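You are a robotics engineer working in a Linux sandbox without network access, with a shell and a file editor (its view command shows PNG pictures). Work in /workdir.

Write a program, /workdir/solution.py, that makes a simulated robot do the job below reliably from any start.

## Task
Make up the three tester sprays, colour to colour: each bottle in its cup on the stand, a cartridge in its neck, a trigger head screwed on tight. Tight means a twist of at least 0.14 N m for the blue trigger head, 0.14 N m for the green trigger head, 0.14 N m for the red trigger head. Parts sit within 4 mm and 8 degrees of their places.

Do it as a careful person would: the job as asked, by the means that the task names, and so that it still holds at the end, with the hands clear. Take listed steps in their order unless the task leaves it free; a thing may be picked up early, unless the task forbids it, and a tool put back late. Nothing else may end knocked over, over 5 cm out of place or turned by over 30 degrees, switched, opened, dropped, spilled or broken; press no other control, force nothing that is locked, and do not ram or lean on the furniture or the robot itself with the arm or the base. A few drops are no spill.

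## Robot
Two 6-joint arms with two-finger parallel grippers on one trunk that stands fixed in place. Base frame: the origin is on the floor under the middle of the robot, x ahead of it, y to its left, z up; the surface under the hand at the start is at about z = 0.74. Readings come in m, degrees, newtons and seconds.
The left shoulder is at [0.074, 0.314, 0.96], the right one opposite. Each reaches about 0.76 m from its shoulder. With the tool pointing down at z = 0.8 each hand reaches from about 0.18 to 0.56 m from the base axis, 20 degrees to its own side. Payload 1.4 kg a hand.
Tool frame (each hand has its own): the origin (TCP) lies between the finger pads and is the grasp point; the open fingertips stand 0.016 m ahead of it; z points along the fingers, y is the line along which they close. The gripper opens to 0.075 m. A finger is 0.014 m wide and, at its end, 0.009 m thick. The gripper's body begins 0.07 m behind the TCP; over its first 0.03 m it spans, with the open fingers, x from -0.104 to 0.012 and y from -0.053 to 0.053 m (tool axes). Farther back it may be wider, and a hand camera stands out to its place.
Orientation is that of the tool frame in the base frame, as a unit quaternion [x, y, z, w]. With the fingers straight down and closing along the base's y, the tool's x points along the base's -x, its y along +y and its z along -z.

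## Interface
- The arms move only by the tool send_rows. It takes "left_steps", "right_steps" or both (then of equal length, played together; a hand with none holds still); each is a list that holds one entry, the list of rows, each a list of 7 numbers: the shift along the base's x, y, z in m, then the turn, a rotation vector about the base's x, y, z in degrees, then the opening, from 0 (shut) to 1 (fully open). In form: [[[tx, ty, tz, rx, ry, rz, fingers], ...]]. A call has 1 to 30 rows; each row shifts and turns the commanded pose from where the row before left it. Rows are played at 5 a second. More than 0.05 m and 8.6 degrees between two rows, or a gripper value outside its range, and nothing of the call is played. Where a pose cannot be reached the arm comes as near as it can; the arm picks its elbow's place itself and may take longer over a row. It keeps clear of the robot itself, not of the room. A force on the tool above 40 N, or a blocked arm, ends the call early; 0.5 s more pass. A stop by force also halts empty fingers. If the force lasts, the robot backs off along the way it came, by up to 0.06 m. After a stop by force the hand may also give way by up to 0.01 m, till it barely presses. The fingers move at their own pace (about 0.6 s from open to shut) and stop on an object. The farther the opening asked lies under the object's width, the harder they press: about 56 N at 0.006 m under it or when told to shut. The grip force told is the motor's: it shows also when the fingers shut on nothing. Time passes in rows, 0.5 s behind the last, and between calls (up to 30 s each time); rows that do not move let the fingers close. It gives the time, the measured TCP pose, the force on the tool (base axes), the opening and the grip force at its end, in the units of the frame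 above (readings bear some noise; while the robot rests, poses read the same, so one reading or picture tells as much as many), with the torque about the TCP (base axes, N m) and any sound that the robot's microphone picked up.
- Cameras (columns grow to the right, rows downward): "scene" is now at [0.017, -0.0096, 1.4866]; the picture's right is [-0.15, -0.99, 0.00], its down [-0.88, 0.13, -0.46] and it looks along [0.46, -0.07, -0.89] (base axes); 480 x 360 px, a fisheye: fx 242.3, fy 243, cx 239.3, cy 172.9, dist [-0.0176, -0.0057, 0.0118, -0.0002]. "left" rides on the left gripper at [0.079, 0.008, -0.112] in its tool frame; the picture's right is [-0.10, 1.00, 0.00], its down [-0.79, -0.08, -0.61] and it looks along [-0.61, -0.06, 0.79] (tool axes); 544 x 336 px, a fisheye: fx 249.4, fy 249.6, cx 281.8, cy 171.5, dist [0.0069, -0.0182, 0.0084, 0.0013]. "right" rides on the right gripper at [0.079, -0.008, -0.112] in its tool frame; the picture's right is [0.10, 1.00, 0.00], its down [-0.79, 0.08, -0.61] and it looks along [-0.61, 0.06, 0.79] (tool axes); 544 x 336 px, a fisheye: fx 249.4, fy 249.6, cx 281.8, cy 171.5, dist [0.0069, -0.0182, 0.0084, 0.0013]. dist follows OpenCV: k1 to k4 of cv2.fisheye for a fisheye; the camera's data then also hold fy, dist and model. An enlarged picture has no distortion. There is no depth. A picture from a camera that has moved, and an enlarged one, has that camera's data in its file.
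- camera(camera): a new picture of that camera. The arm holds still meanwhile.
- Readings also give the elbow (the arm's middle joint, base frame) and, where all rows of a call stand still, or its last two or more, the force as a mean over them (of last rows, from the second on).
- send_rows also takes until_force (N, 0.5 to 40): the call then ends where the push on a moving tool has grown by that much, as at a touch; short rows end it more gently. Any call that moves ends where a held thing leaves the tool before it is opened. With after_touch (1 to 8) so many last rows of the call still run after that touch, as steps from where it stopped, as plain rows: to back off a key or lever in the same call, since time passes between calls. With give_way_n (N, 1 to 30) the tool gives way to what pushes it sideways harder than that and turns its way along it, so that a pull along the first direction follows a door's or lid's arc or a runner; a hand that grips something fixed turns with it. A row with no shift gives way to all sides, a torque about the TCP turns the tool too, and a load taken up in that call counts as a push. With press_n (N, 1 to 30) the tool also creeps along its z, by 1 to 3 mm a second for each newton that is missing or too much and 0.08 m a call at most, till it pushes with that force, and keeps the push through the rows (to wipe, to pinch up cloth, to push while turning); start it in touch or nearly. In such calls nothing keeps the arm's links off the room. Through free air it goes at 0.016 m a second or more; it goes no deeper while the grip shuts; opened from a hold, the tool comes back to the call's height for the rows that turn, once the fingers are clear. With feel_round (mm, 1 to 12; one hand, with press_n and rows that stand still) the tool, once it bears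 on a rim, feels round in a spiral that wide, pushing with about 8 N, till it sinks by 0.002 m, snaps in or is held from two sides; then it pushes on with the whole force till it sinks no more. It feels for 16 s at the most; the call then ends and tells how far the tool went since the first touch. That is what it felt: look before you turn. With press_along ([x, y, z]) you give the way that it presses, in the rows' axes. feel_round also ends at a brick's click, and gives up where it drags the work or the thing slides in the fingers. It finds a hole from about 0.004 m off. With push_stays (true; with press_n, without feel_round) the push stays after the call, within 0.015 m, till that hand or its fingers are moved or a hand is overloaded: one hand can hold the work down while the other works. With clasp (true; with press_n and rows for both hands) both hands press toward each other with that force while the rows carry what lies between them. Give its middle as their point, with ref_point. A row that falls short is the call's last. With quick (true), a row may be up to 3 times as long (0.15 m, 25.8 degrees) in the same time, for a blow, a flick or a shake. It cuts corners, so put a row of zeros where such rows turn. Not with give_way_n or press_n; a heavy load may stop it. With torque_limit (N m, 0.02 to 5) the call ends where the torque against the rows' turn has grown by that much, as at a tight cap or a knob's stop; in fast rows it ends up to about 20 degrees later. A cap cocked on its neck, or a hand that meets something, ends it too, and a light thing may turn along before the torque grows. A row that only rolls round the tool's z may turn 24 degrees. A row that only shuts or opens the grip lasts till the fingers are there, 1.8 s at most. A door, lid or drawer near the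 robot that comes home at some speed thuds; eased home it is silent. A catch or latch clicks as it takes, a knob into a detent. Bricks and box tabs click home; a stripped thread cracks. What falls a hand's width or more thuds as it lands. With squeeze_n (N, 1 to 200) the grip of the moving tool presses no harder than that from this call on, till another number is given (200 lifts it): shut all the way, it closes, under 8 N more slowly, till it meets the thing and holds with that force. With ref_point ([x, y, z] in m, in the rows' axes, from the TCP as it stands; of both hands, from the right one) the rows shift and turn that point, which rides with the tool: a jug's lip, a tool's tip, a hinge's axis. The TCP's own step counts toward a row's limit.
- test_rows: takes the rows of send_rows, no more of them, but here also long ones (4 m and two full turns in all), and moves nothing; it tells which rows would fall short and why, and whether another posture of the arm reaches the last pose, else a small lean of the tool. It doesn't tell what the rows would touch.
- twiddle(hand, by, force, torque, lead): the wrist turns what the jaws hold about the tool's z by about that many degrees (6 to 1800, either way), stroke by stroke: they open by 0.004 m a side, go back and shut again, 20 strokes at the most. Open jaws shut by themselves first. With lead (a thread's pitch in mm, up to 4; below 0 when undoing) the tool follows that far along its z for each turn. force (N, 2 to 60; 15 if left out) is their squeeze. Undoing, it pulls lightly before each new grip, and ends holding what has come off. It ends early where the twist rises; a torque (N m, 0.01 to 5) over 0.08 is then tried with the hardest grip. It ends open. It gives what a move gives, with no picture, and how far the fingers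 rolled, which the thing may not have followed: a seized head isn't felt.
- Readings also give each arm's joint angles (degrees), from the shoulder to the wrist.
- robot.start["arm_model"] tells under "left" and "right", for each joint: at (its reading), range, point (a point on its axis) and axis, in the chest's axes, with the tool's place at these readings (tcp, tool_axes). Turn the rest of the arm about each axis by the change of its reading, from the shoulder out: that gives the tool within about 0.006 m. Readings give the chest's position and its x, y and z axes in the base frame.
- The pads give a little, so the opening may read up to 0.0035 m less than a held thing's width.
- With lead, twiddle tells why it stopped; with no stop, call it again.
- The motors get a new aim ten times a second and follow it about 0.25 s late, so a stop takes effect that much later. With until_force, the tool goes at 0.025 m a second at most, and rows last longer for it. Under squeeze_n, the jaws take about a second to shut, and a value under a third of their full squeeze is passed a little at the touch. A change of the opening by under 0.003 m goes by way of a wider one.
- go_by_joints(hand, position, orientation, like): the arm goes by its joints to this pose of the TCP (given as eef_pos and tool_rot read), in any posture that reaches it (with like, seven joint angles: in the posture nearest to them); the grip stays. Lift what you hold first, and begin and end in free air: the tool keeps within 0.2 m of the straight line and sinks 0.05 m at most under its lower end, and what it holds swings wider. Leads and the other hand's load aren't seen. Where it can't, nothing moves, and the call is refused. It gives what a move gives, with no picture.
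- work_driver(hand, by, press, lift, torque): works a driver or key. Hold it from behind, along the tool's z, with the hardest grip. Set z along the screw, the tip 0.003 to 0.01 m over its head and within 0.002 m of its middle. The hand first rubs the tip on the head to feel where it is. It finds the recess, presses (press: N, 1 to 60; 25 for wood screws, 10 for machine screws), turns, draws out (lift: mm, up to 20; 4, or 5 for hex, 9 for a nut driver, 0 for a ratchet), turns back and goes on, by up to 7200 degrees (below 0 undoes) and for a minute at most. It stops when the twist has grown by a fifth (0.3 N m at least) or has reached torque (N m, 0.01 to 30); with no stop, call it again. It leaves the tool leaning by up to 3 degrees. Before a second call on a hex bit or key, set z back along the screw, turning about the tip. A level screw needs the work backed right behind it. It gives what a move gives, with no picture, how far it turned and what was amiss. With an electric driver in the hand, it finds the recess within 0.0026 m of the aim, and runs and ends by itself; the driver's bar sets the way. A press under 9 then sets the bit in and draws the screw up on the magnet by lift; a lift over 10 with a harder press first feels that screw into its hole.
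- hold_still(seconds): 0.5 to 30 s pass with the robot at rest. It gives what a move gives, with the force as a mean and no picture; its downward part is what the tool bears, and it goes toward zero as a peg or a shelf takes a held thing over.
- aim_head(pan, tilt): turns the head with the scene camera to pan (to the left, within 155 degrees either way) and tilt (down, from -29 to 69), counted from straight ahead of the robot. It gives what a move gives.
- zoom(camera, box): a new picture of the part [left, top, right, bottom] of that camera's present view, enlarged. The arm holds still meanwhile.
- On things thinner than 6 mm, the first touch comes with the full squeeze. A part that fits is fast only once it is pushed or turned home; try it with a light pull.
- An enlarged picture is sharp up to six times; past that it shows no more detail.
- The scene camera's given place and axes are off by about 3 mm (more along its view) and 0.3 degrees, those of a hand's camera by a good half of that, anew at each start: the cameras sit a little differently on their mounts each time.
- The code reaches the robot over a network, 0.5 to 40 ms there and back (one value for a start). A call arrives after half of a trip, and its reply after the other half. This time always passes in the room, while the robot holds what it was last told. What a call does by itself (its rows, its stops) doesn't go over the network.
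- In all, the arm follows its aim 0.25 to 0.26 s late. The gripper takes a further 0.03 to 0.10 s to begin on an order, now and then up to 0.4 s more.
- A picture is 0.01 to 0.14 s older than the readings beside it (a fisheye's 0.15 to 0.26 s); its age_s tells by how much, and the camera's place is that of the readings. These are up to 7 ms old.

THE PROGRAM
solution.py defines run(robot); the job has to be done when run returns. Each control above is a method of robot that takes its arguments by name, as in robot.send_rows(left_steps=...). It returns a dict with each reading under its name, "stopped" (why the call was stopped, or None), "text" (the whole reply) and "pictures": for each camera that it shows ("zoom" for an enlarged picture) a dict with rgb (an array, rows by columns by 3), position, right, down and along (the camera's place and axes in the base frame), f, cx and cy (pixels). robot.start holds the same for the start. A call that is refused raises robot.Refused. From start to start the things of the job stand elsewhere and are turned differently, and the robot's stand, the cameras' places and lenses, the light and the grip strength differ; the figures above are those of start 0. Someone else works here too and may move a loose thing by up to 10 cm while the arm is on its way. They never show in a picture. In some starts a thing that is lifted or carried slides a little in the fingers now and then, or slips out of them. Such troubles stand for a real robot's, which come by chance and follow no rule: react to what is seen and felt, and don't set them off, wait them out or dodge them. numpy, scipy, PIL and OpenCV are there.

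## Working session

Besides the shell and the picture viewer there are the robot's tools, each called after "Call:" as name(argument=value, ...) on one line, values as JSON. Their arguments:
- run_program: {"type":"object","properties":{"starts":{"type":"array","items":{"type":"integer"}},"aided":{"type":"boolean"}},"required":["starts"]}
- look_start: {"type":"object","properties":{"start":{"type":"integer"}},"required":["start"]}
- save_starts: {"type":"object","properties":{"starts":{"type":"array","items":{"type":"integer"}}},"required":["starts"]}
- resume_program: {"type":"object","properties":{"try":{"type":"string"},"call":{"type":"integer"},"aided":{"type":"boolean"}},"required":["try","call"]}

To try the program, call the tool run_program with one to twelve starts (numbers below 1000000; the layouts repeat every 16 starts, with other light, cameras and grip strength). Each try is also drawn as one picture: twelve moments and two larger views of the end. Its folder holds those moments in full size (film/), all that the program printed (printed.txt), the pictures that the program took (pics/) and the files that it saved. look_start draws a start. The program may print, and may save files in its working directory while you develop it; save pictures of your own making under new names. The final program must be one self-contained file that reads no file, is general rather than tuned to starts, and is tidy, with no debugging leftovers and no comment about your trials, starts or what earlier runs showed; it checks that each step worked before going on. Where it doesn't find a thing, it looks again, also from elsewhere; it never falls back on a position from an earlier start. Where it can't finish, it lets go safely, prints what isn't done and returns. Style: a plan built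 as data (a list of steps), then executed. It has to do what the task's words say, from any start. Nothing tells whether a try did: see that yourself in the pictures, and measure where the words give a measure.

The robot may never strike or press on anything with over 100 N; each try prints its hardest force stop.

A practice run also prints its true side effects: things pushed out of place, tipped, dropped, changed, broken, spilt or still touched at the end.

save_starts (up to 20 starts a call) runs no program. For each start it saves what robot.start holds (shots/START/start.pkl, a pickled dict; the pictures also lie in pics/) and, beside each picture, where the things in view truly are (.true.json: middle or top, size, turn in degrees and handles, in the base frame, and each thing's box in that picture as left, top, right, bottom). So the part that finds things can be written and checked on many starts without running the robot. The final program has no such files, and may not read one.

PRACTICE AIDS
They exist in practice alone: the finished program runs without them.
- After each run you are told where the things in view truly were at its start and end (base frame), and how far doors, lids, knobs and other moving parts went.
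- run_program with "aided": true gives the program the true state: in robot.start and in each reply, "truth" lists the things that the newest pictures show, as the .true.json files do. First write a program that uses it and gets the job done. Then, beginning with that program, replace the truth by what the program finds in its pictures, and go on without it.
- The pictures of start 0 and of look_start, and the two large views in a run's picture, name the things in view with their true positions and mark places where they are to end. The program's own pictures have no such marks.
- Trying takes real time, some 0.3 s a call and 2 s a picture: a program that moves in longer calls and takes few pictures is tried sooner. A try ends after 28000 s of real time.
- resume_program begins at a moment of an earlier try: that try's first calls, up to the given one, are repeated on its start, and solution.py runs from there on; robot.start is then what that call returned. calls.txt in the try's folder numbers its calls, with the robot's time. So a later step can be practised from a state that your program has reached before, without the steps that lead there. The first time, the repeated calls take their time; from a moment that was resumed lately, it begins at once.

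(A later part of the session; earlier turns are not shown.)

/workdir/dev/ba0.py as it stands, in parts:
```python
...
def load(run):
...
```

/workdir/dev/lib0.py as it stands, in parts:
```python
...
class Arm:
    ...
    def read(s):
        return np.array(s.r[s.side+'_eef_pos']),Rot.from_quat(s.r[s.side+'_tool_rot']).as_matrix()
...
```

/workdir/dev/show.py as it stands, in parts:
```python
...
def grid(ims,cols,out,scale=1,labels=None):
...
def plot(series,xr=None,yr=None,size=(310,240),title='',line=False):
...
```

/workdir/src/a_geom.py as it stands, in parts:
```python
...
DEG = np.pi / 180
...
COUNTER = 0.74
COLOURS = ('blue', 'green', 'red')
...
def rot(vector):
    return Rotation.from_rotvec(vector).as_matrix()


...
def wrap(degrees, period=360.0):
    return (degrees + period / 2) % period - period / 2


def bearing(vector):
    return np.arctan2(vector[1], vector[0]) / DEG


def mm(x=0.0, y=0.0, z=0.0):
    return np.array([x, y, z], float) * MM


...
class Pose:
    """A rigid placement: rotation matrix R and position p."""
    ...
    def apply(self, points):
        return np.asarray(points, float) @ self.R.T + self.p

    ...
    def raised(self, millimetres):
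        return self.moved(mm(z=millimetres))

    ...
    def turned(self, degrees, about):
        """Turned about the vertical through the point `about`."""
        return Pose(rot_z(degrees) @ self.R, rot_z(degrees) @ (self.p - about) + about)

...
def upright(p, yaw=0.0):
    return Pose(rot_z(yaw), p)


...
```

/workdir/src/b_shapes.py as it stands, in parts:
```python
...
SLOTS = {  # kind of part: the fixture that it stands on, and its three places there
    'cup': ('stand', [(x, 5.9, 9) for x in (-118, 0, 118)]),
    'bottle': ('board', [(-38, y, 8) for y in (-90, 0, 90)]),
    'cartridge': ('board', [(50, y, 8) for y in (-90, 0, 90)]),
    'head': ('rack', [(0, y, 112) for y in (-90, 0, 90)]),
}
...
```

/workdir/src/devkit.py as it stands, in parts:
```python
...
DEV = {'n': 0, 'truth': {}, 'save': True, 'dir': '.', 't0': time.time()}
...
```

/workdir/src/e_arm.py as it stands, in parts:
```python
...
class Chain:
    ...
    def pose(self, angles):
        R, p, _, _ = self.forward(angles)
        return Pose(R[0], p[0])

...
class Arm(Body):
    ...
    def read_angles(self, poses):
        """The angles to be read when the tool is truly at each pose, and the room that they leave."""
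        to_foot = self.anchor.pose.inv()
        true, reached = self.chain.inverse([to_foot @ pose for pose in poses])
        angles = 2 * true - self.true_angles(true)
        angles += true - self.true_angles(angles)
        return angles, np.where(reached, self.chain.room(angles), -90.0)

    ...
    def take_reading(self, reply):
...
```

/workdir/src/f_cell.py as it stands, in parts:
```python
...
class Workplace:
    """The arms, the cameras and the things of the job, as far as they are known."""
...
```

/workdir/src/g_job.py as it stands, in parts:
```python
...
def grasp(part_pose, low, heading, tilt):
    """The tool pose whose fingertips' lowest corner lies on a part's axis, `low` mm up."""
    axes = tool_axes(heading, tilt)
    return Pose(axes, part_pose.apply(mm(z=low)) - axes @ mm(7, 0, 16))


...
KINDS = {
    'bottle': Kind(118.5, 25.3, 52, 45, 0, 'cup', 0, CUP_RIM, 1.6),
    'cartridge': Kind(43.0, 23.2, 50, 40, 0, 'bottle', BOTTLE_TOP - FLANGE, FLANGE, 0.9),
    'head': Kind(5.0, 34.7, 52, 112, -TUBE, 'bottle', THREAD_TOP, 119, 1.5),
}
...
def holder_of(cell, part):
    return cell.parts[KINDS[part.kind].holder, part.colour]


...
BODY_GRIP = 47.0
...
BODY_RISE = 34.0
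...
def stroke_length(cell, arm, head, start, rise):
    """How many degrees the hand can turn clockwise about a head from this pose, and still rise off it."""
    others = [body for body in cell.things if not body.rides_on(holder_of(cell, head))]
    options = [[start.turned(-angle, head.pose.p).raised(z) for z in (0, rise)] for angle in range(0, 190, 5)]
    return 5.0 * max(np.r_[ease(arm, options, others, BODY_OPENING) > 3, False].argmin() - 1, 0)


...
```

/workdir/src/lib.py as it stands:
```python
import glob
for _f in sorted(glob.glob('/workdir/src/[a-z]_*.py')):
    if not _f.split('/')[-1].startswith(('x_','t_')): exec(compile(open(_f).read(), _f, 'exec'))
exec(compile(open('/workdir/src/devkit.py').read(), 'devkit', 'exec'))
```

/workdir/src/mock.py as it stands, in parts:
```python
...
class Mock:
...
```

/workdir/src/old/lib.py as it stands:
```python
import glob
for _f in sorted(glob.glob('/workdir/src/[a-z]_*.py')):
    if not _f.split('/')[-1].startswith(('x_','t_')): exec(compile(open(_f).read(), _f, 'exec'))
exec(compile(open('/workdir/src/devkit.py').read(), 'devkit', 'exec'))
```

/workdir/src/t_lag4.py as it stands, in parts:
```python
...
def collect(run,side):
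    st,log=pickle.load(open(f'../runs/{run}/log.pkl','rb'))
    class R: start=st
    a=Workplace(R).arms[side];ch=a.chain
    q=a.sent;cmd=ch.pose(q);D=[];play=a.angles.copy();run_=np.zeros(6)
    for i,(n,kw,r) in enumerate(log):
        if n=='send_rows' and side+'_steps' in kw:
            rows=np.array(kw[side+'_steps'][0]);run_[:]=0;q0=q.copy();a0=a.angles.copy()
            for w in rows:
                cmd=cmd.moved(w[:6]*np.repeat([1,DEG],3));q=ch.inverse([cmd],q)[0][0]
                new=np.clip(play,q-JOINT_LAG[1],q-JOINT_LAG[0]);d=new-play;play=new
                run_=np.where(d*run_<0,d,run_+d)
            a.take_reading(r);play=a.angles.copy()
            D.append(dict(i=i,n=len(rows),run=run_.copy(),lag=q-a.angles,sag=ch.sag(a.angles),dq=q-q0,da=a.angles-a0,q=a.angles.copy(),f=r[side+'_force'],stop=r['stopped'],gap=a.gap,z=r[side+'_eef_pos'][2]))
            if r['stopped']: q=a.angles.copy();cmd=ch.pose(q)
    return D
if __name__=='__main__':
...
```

```bash
cd /workdir/src; python3 - <<'E'
import re
s=open('t_lag4.py').read()
s=s.replace("            if r['stopped']: q=a.angles.copy();cmd=ch.pose(q)\n","        if n=='send_rows' and r['stopped']: a.take_reading(r);q=a.angles.copy();cmd=ch.pose(q);play=q.copy()\n")
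open('t_lag4.py','w').write(s)
E
python3 t_lag4.py 014_start0 right 326 345; cat > t_lag5.py <<'E'
import sys
exec(open('/workdir/src/t_lag4.py').read().split("if __name__")[0])
S=[]
for run,side,c in [('014_start0','left',(0,0,255)),('014_start3','left',(0,160,255)),('014_start0','right',(255,0,0)),('007_start4','left',(0,160,0))]:
    D=[d for d in collect(run,side) if not d['stop'] and abs(d['f'][2])<4.5 and not (d['gap']<24 and d['z']>0.9)]
    S.append((np.array([np.r_[d['run'],d['lag'],d['sag'],d['n']] for d in D]),c))
    D=S[-1][0]
    for j in range(6):
        print(run,side,j+1,[ '%5.2f+-%.2f(%d)'%(D[m,6+j].mean(),D[m,6+j].std(),m.sum()) for m in (D[:,j]<-0.8,D[:,j]>0.8,(D[:,j]<-0.1)&(D[:,18]==2),(D[:,j]>0.1)&(D[:,18]==2)) if m.any()])
grid([plot([(D[m,12+j]+(j==0)*np.random.rand(m.sum()),D[m,6+j],c) for D,c in S for m in [np.abs(D[:,j])>0.8]],yr=(-3,3),title='J%d lag vs sag'%(j+1),size=(420,360)) for j in range(6)],3,'/tmp/a.png')
E
python3 t_lag5.py
```

```text
326 22 dq [21.45 15.83  0.60 -18.37 67.66 150.89] da [21.25 14.55  2.10 -19.96 66.28 149.40] lag [ 0.20  1.28 -1.50  1.59  1.38  1.49]
328 9 dq [-0.15  8.03 11.62 -13.00  1.17 15.12] da [-0.47  7.97  9.51 -10.35  1.33 15.41] lag [ 0.51  1.33  0.60 -1.06  1.21  1.21]
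329 2 dq [ 0.75 -0.04  0.22 -0.15  0.74  0.89] da [ 0.62  0.29 -0.02 -0.11  0.79  1.30] lag [ 0.65  1.01  0.85 -1.10  1.16  0.80]
330 2 dq [ 0.42 -0.01 -0.09  0.13  0.43  0.18] da [ 0.48 -0.05  0.07 -0.09  0.42  0.30] lag [ 0.59  1.05  0.68 -0.87  1.17  0.68]
331 1 dq [ 0.00  0.00  0.00  0.00  0.00  0.00] da [ 0.02  0.01  0.02 -0.09  0.09  0.10] lag [ 0.57  1.03  0.65 -0.79  1.09  0.58]
332 10 dq [-2.43 -12.50 -17.03 17.43 -5.80 -24.05] da [-1.45 -9.82 -15.62 15.80 -3.93 -22.40] lag [-0.41 -1.64 -0.76  0.84 -0.79 -1.07]
333 17 dq [28.07 17.64 -36.24  3.76 -28.23 -68.55] da [27.08 15.05 -35.99  3.46 -27.89 -68.50] lag [ 0.58  0.95 -1.01  1.14 -1.13 -1.12]
336 8 dq [ 0.36 -5.78 17.60 -14.48  0.30 -0.11] da [ 0.25 -2.66 15.19 -11.26  0.22 -0.50] lag [ 0.68 -2.17  1.40 -2.08 -1.05 -0.72]
337 2 dq [ 0.00 -0.24 -0.14 -0.03 -0.85 -0.02] da [-0.00 -0.62  0.45 -0.71 -1.00 -0.00] lag [ 0.69 -1.80  0.82 -1.41 -0.90 -0.74]
338 2 dq [-0.00 -0.01  0.32 -0.45 -0.19 -0.01] da [ 0.15 -0.01  0.10 -0.29 -0.02  0.01] lag [ 0.54 -1.79  1.03 -1.57 -1.07 -0.75]
339 2 dq [ 0.00 -0.04  0.29 -0.12  0.18  0.00] da [ 0.04 -0.02  0.54 -0.25  0.03 -0.01] lag [ 0.50 -1.82  0.78 -1.44 -0.92 -0.74]
340 2 dq [ 0.00 -0.17  0.08 -0.21  0.05 -0.00] da [-0.01 -0.14  0.04 -0.14  0.00 -0.00] lag [ 0.51 -1.85  0.83 -1.51 -0.87 -0.74]
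343 7 dq [-0.00  0.80 -1.30  0.93  1.17  0.16] da [-0.02  1.21 -1.67  1.12  1.27  0.21] lag [ 0.53 -2.26  1.20 -1.70 -0.96 -0.79]
344 2 dq [ 0.00 -0.39  0.01 -0.19 -0.67 -0.01] da [-0.03 -0.35 -0.02 -0.05 -0.59 -0.20] lag [ 0.56 -2.30  1.23 -1.84 -1.04 -0.60]
345 2 dq [ 0.00 -0.12  0.07 -0.06 -0.21 -0.00] da [ 0.02 -0.43  0.45 -0.43 -0.41  0.00] lag [ 0.55 -1.99  0.85 -1.46 -0.84 -0.61]
[31.72 15.09 77.10 61.31 84.99 -8.40] [ 0.00  7.95  5.79  0.94  0.03 -0.00]
014_start0 left 1 ['-0.37+-0.45(9)', ' 0.23+-0.17(10)', '-0.49+-0.03(4)', ' 0.49+-0.03(6)']
014_start0 left 2 ['-1.88+-0.49(19)', ' 1.22+-0.37(27)', '-2.28+-0.30(5)']
014_start0 left 3 ['-1.30+-0.59(32)', ' 0.87+-0.38(28)', ' 0.88+-0.15(10)']
014_start0 left 4 ['-1.43+-0.38(30)', ' 1.69+-0.75(31)', '-1.41+-0.19(11)']
014_start0 left 5 ['-1.32+-0.38(9)', ' 1.18+-0.18(15)', '-0.78+-0.00(1)', ' 0.82+-0.00(1)']
014_start0 left 6 ['-0.98+-0.58(13)', ' 1.14+-0.42(19)']
014_start3 left 1 ['-0.14+-0.21(6)', ' 0.28+-0.15(5)', '-0.41+-0.00(1)', ' 0.49+-0.05(7)']
014_start3 left 2 ['-1.68+-0.60(12)', ' 1.13+-0.36(14)', '-2.10+-0.38(5)', ' 1.52+-0.00(1)']
014_start3 left 3 ['-1.37+-0.24(13)', ' 0.97+-0.32(23)', ' 0.84+-0.26(13)']
014_start3 left 4 ['-1.29+-0.26(24)', ' 1.07+-0.25(13)', '-1.16+-0.28(6)']
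014_start3 left 5 ['-0.88+-0.15(5)', ' 1.06+-0.16(5)', '-0.90+-0.00(1)']
014_start3 left 6 ['-0.86+-0.10(6)', ' 1.13+-0.19(13)', ' 1.07+-0.18(10)']
014_start0 right 1 ['-0.52+-0.21(9)', ' 0.51+-0.14(14)', '-0.49+-0.06(14)', ' 0.56+-0.08(14)']
014_start0 right 2 ['-1.93+-0.43(17)', ' 1.55+-0.36(18)', '-1.91+-0.20(45)', ' 1.56+-0.32(4)']
014_start0 right 3 ['-1.59+-0.57(16)', ' 0.82+-0.38(16)', ' 0.99+-0.18(28)']
014_start0 right 4 ['-1.61+-0.34(25)', ' 1.68+-0.46(15)', '-1.64+-0.22(64)']
014_start0 right 5 ['-1.11+-0.16(24)', ' 1.30+-0.25(7)', '-1.13+-0.15(27)', ' 1.16+-0.01(2)']
014_start0 right 6 ['-1.00+-0.43(16)', ' 1.13+-0.31(10)', '-0.81+-0.12(3)', ' 0.68+-0.09(3)']
007_start4 left 1 ['-0.07+-0.32(8)', ' 0.42+-0.18(83)']
007_start4 left 2 ['-1.36+-0.68(14)', ' 1.52+-0.34(82)']
007_start4 left 3 ['-1.48+-0.53(17)', ' 0.70+-0.41(89)']
007_start4 left 4 ['-1.29+-0.38(99)', ' 1.30+-0.46(17)']
007_start4 left 5 ['-1.04+-0.26(7)', ' 1.37+-0.22(82)']
007_start4 left 6 ['-0.64+-0.31(7)', ' 1.01+-0.20(79)']
```

View /tmp/a.png

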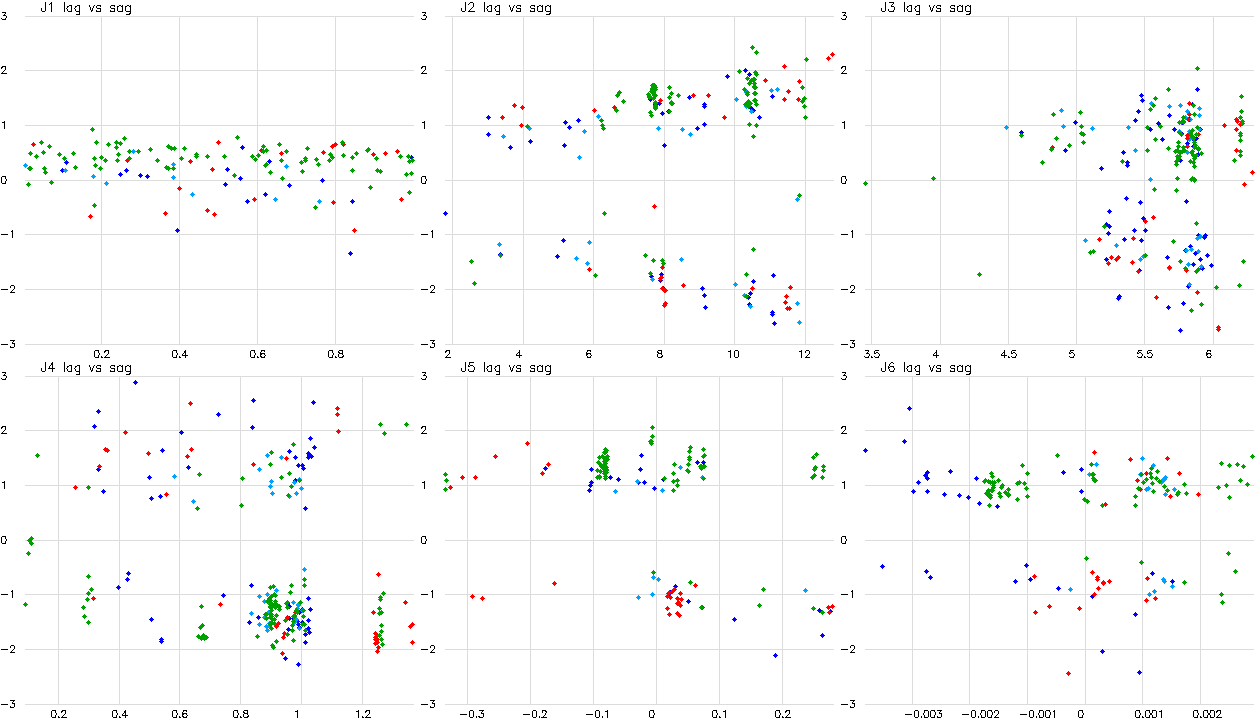

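```bash
cd /workdir; python3 - <<'E'
import cv2,numpy as np
ims=[cv2.imread('runs/014_start3/look%03d.jpg'%n) for n in (28,35)]+[cv2.imread('runs/014_start0/look%03d.jpg'%n) for n in (52,)]
print([i.shape for i in ims])
out=[]
for i in ims:
    a=cv2.resize(i[110:336,170:380],None,fx=2,fy=2,interpolation=cv2.INTER_CUBIC); b=i[:,544:]; b=cv2.resize(b,(int(b.shape[1]*452/b.shape[0]),452))
    out.append(np.vstack([np.pad(a,((0,0),(0,max(0,480-a.shape[1])),(0,0))),np.pad(b,((0,0),(0,max(0,480-b.shape[1])),(0,0)))[:,:480]]))
cv2.imwrite('/tmp/a.png',np.hstack(out))
E
```

```text
[(544, 1088, 3), (544, 1088, 3), (544, 1088, 3)]
```

View /tmp/a.png

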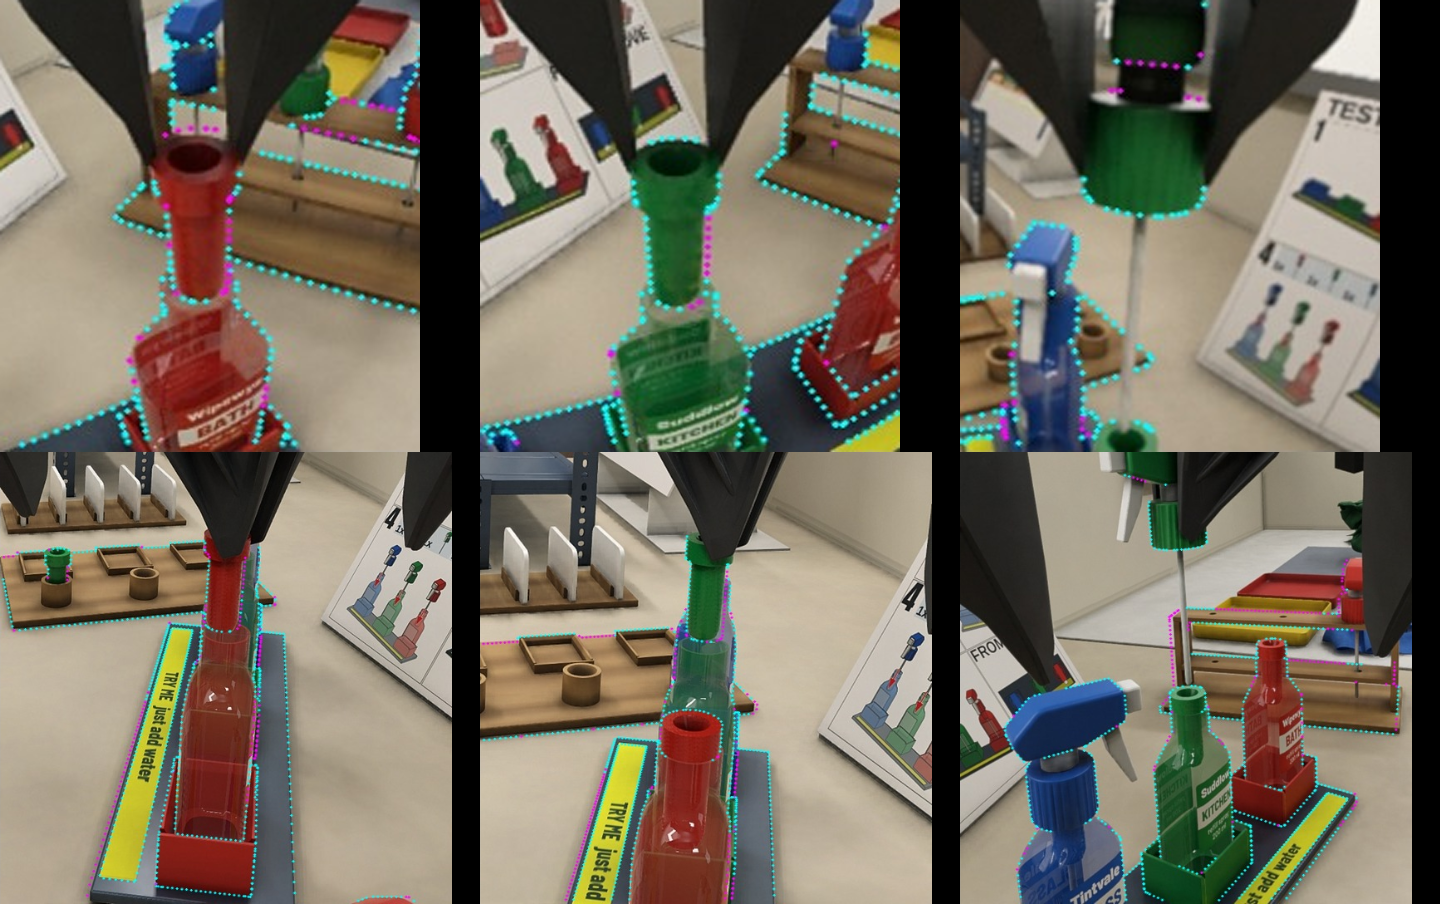

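```bash
cd /workdir/src; cat > t_dead.py <<'E'
exec(open('/workdir/src/lib.py').read()); exec(open('/workdir/src/mock.py').read())
DEV['save']=False
for n in map(int,sys.argv[1:]):
    m=Mock(n); cell=Workplace(m); cell.found=list(cell.fixtures.values())
    for k,f in cell.fixtures.items(): f.local=m.fix[k].local
    for k,p in cell.parts.items(): p.anchor=cell.fixtures[SLOTS[k[0]][0]]; p.local=m.parts[k].local
    for c in COLOURS:
        for kind in KINDS:
            p=cell.parts[kind,c]; p.anchor=holder_of(cell,p); p.local=upright(mm(z=KINDS[kind].seat),-25*(kind=='head'))
    for c in COLOURS:
        h=cell.parts['head',c]; out=[]
        for arm in cell.arms.values():
            row=[]
            for yaw in range(-90,90,15):
                h.local=upright(h.local.p,yaw-h.anchor.pose.yaw)
                middle=bearing(h.pose.p-arm.shoulder)+35; flush=middle+wrap(yaw-middle,180)
                row.append(max((stroke_length(cell,arm,h,grasp(h.pose,BODY_GRIP,flush,t),BODY_RISE),t) for t in (8,18,28,38,48,58,68)))
            out.append('%s d=%.2f '%(arm.side[0],np.linalg.norm((h.pose.p-arm.shoulder)[:2]))+' '.join('%3d/%d'%(l,t//10) for l,t in row))
        print(n,c[0],' | '.join(out)); h.local=upright(h.local.p,-25)
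E
OMP_NUM_THREADS=1 python3 t_dead.py 4 0 & OMP_NUM_THREADS=1 python3 t_dead.py 3 10; wait; python3 - <<'E'
import json,glob
for n in range(16):
    T={}
    for f in glob.glob('/workdir/shots/%d/**/*.true.json'%n,recursive=True):
        for x in json.load(open(f))['things']: T[x['name']]=x
    print(n,[(T[k]['centre'][:2],T[k]['yaw']) for k in ('tester stand','sprayer board') if k in T],end='; ' if n%2==0 else '\n')
E
```

```text
4 b l d=0.40 185/0  70/0  85/0 100/0 115/0 130/0 145/0 160/0 175/0 185/0 185/0 185/0 | r d=0.55  90/3   0/6   0/6   0/6   0/6   0/6  15/6  30/6  45/6  60/6  75/6  90/6
4 g l d=0.49  20/6  30/3  45/3  60/3  75/3  90/3 105/3 120/3 135/3   0/6   0/6   0/6 | r d=0.49 120/3 135/3   0/6   0/6   0/6  20/5  35/5  50/5  65/5  80/5  95/5 110/5
4 r l d=0.59  15/6   0/6   5/3  20/3  35/3  45/5  60/5  30/6   0/6   0/6   0/6   0/6 | r d=0.47 140/5   0/6   0/6   0/6  20/6  35/5  50/5  65/5  80/5  95/5 110/5 125/5
0 b l d=0.41   0/6  40/0  55/0  70/0  85/0 100/0 115/0 130/0 145/0 160/0 175/0 185/0 | r d=0.60   0/6  10/6   0/6   0/6   0/6   0/6  10/6  25/6  40/6  55/6  50/4   0/6
0 g l d=0.45  20/3  35/3  50/3  65/3  80/3  95/3 110/3 125/3 140/3   0/6   0/6   0/6 | r d=0.50 115/3 130/3   0/6   0/6   0/6   0/6  30/6  45/6  60/6  75/6  85/4 100/3
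0 r l d=0.51  20/3  35/3  50/3  65/3  80/3  95/3 110/3 125/3   0/6   0/6   0/6   0/6 | r d=0.41 155/0 170/0 185/0   0/6   0/6  50/0  65/0  80/0  95/0 110/0 125/0 140/0
3 b l d=0.47   0/6  20/6  35/6  50/6  65/6  80/6  95/6 110/6 125/6 140/6   0/6   0/6 | r d=0.62  10/6   0/6   0/6   0/6   0/6   0/6  10/6  25/6  40/6  55/6   0/6   0/6
3 g l d=0.48   0/6  30/4  45/4  60/4  75/4  90/4 105/4 120/4 135/4   0/6   0/6   0/6 | r d=0.51 115/3  30/4   0/6   0/6   0/6  15/6  30/6  45/6  60/6  75/6  85/3 100/3
3 r l d=0.52  20/3  35/3  50/3  65/3  80/3  95/3 110/3 125/3   0/6   0/6   0/6   0/6 | r d=0.41 160/0 175/0 185/0 185/0   0/6  55/0  70/0  85/0 100/0 115/0 130/0 145/0
10 b l d=0.45   0/6  20/6  35/6  50/6  65/6  80/6  95/6 110/6 125/6 140/6   0/6   0/6 | r d=0.61   0/6   0/6   0/6   0/6   0/6   0/6  10/6  25/6  40/6  55/6  70/6   0/6
10 g l d=0.49   0/6  25/3  40/3  55/3  70/3  85/3 100/3 115/3 130/3   0/6   0/6   0/6 | r d=0.52 110/3  10/6   0/6   0/6   0/6  15/6  30/6  45/6  60/6  75/6  90/6  95/3
10 r l d=0.55   0/6  15/4  30/4  45/4  60/4  75/4  90/4 100/5   0/6   0/6   0/6   0/6 | r d=0.44 140/4 155/4   0/6   0/6   0/6  35/4  50/4  65/4  80/4  95/4 110/4 125/4
0 [([0.421, 0.043], -101.0), ([0.461, -0.298], -85.0)]; 1 [([0.451, -0.002], -81.0), ([0.436, -0.279], -88.0)]
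2 [([0.452, 0.046], -93.0), ([0.45, -0.236], -100.0)]; 3 [([0.451, 0.027], -114.0), ([0.455, -0.294], -85.0)]
4 [([0.442, 0.005], -72.0), ([0.457, -0.265], -95.0)]; 5 [([0.455, 0.04], -86.0), ([0.439, -0.247], -80.0)]
6 [([0.461, 0.021], -98.0), ([0.454, -0.262], -98.0)]; 7 [([0.456, 0.0], -94.0), ([0.461, -0.267], -96.0)]
8 [([0.449, 0.03], -78.0), ([0.446, -0.256], -92.0)]; 9 [([0.424, 0.042], -98.0), ([0.454, -0.248], -84.0)]
10 [([0.463, 0.027], -98.0), ([0.445, -0.293], -68.0)]; 11 [([0.437, 0.025], -89.0), ([0.45, -0.259], -99.0)]
12 [([0.464, 0.002], -81.0), ([0.449, -0.289], -106.0)]; 13 [([0.439, 0.041], -86.0), ([0.437, -0.257], -87.0)]
14 [([0.449, -0.005], -84.0), ([0.444, -0.3], -105.0)]; 15 [([0.442, 0.008], -76.0), ([0.445, -0.265], -101.0)]
```

```bash
cd /workdir/src; cat > t_dead2.py <<'E'
exec(open('/workdir/src/lib.py').read()); exec(open('/workdir/src/mock.py').read())
m=Mock(4); cell=Workplace(m); arm=cell.arms['right']; print(arm.chain.limits, arm.chain.points)
for d in (0.44,0.46,0.48,0.50):
    P=upright([arm.shoulder[0]+d,arm.shoulder[1],COUNTER+0.009+0.124])
    for z in (0,34):
        out=[]
        for roll in (0,4,8,12):
            best=None
            for tilt in (-10,0,10,20,30):
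                g=grasp(P,BODY_GRIP,90,tilt); pv=P.apply(mm(z=55)); R=rot([0,-roll*DEG,0]); g=Pose(R@g.R,R@(g.p-pv)+pv).raised(z)
                a,r=arm.read_angles([g.turned(k,P.p) for k in (-25,0,15)])
                if best is None or r.min()>best[0]: best=r.min(),tilt,a[1]
            out.append('%d:%.0f/%d'%(roll,best[0],best[1]))
        print(d,z,out,best[2])
E
OMP_NUM_THREADS=1 python3 t_dead2.py; grep -h "seen\|turned" ../runs/01[0-3]*/printed.txt | tail -8 | cut -c1-150
```

```text
[[-148.  -88.    2.  -88.    2. -118.]
 [ 173.  118.  175.   88.  178.  118.]] [[ 0.06 -0.3  -0.04]
 [ 0.08 -0.31  0.  ]
 [ 0.19 -0.34  0.24]
 [ 0.42 -0.41  0.16]
 [ 0.46 -0.42  0.09]
 [ 0.42 -0.41  0.05]]
0.44 0 ['0:6/10', '4:12/10', '8:17/0', '12:19/0'] [  7.19  27.19  82.01  58.9   91.49 -82.96]
0.44 34 ['0:-3/10', '4:4/10', '8:11/10', '12:16/0'] [  7.19  26.96  74.62  66.52  91.49 -82.96]
0.46 0 ['0:1/10', '4:9/10', '8:14/10', '12:19/0'] [  6.85  31.95  74.79  61.35  91.42 -83.29]
0.46 34 ['0:-10/10', '4:-0/10', '8:8/10', '12:14/10'] [  2.51  31.01  67.2   69.38  80.53 -87.51]
0.48 0 ['0:-7/10', '4:4/10', '8:12/10', '12:16/0'] [  6.55  37.09  66.6   64.39  91.36 -83.59]
0.48 34 ['0:-90/-10', '4:-8/10', '8:3/10', '12:12/10'] [  2.39  36.72  58.12  72.76  80.5  -87.62]
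0.5 0 ['0:-90/-10', '4:-7/10', '8:7/10', '12:14/10'] [  2.29  41.69  57.63  68.3   80.48 -87.72]
0.5 34 ['0:-90/-10', '4:-90/-10', '8:-90/-10', '12:7/10'] [  2.29  43.55  46.6   77.47  80.48 -87.72]
```

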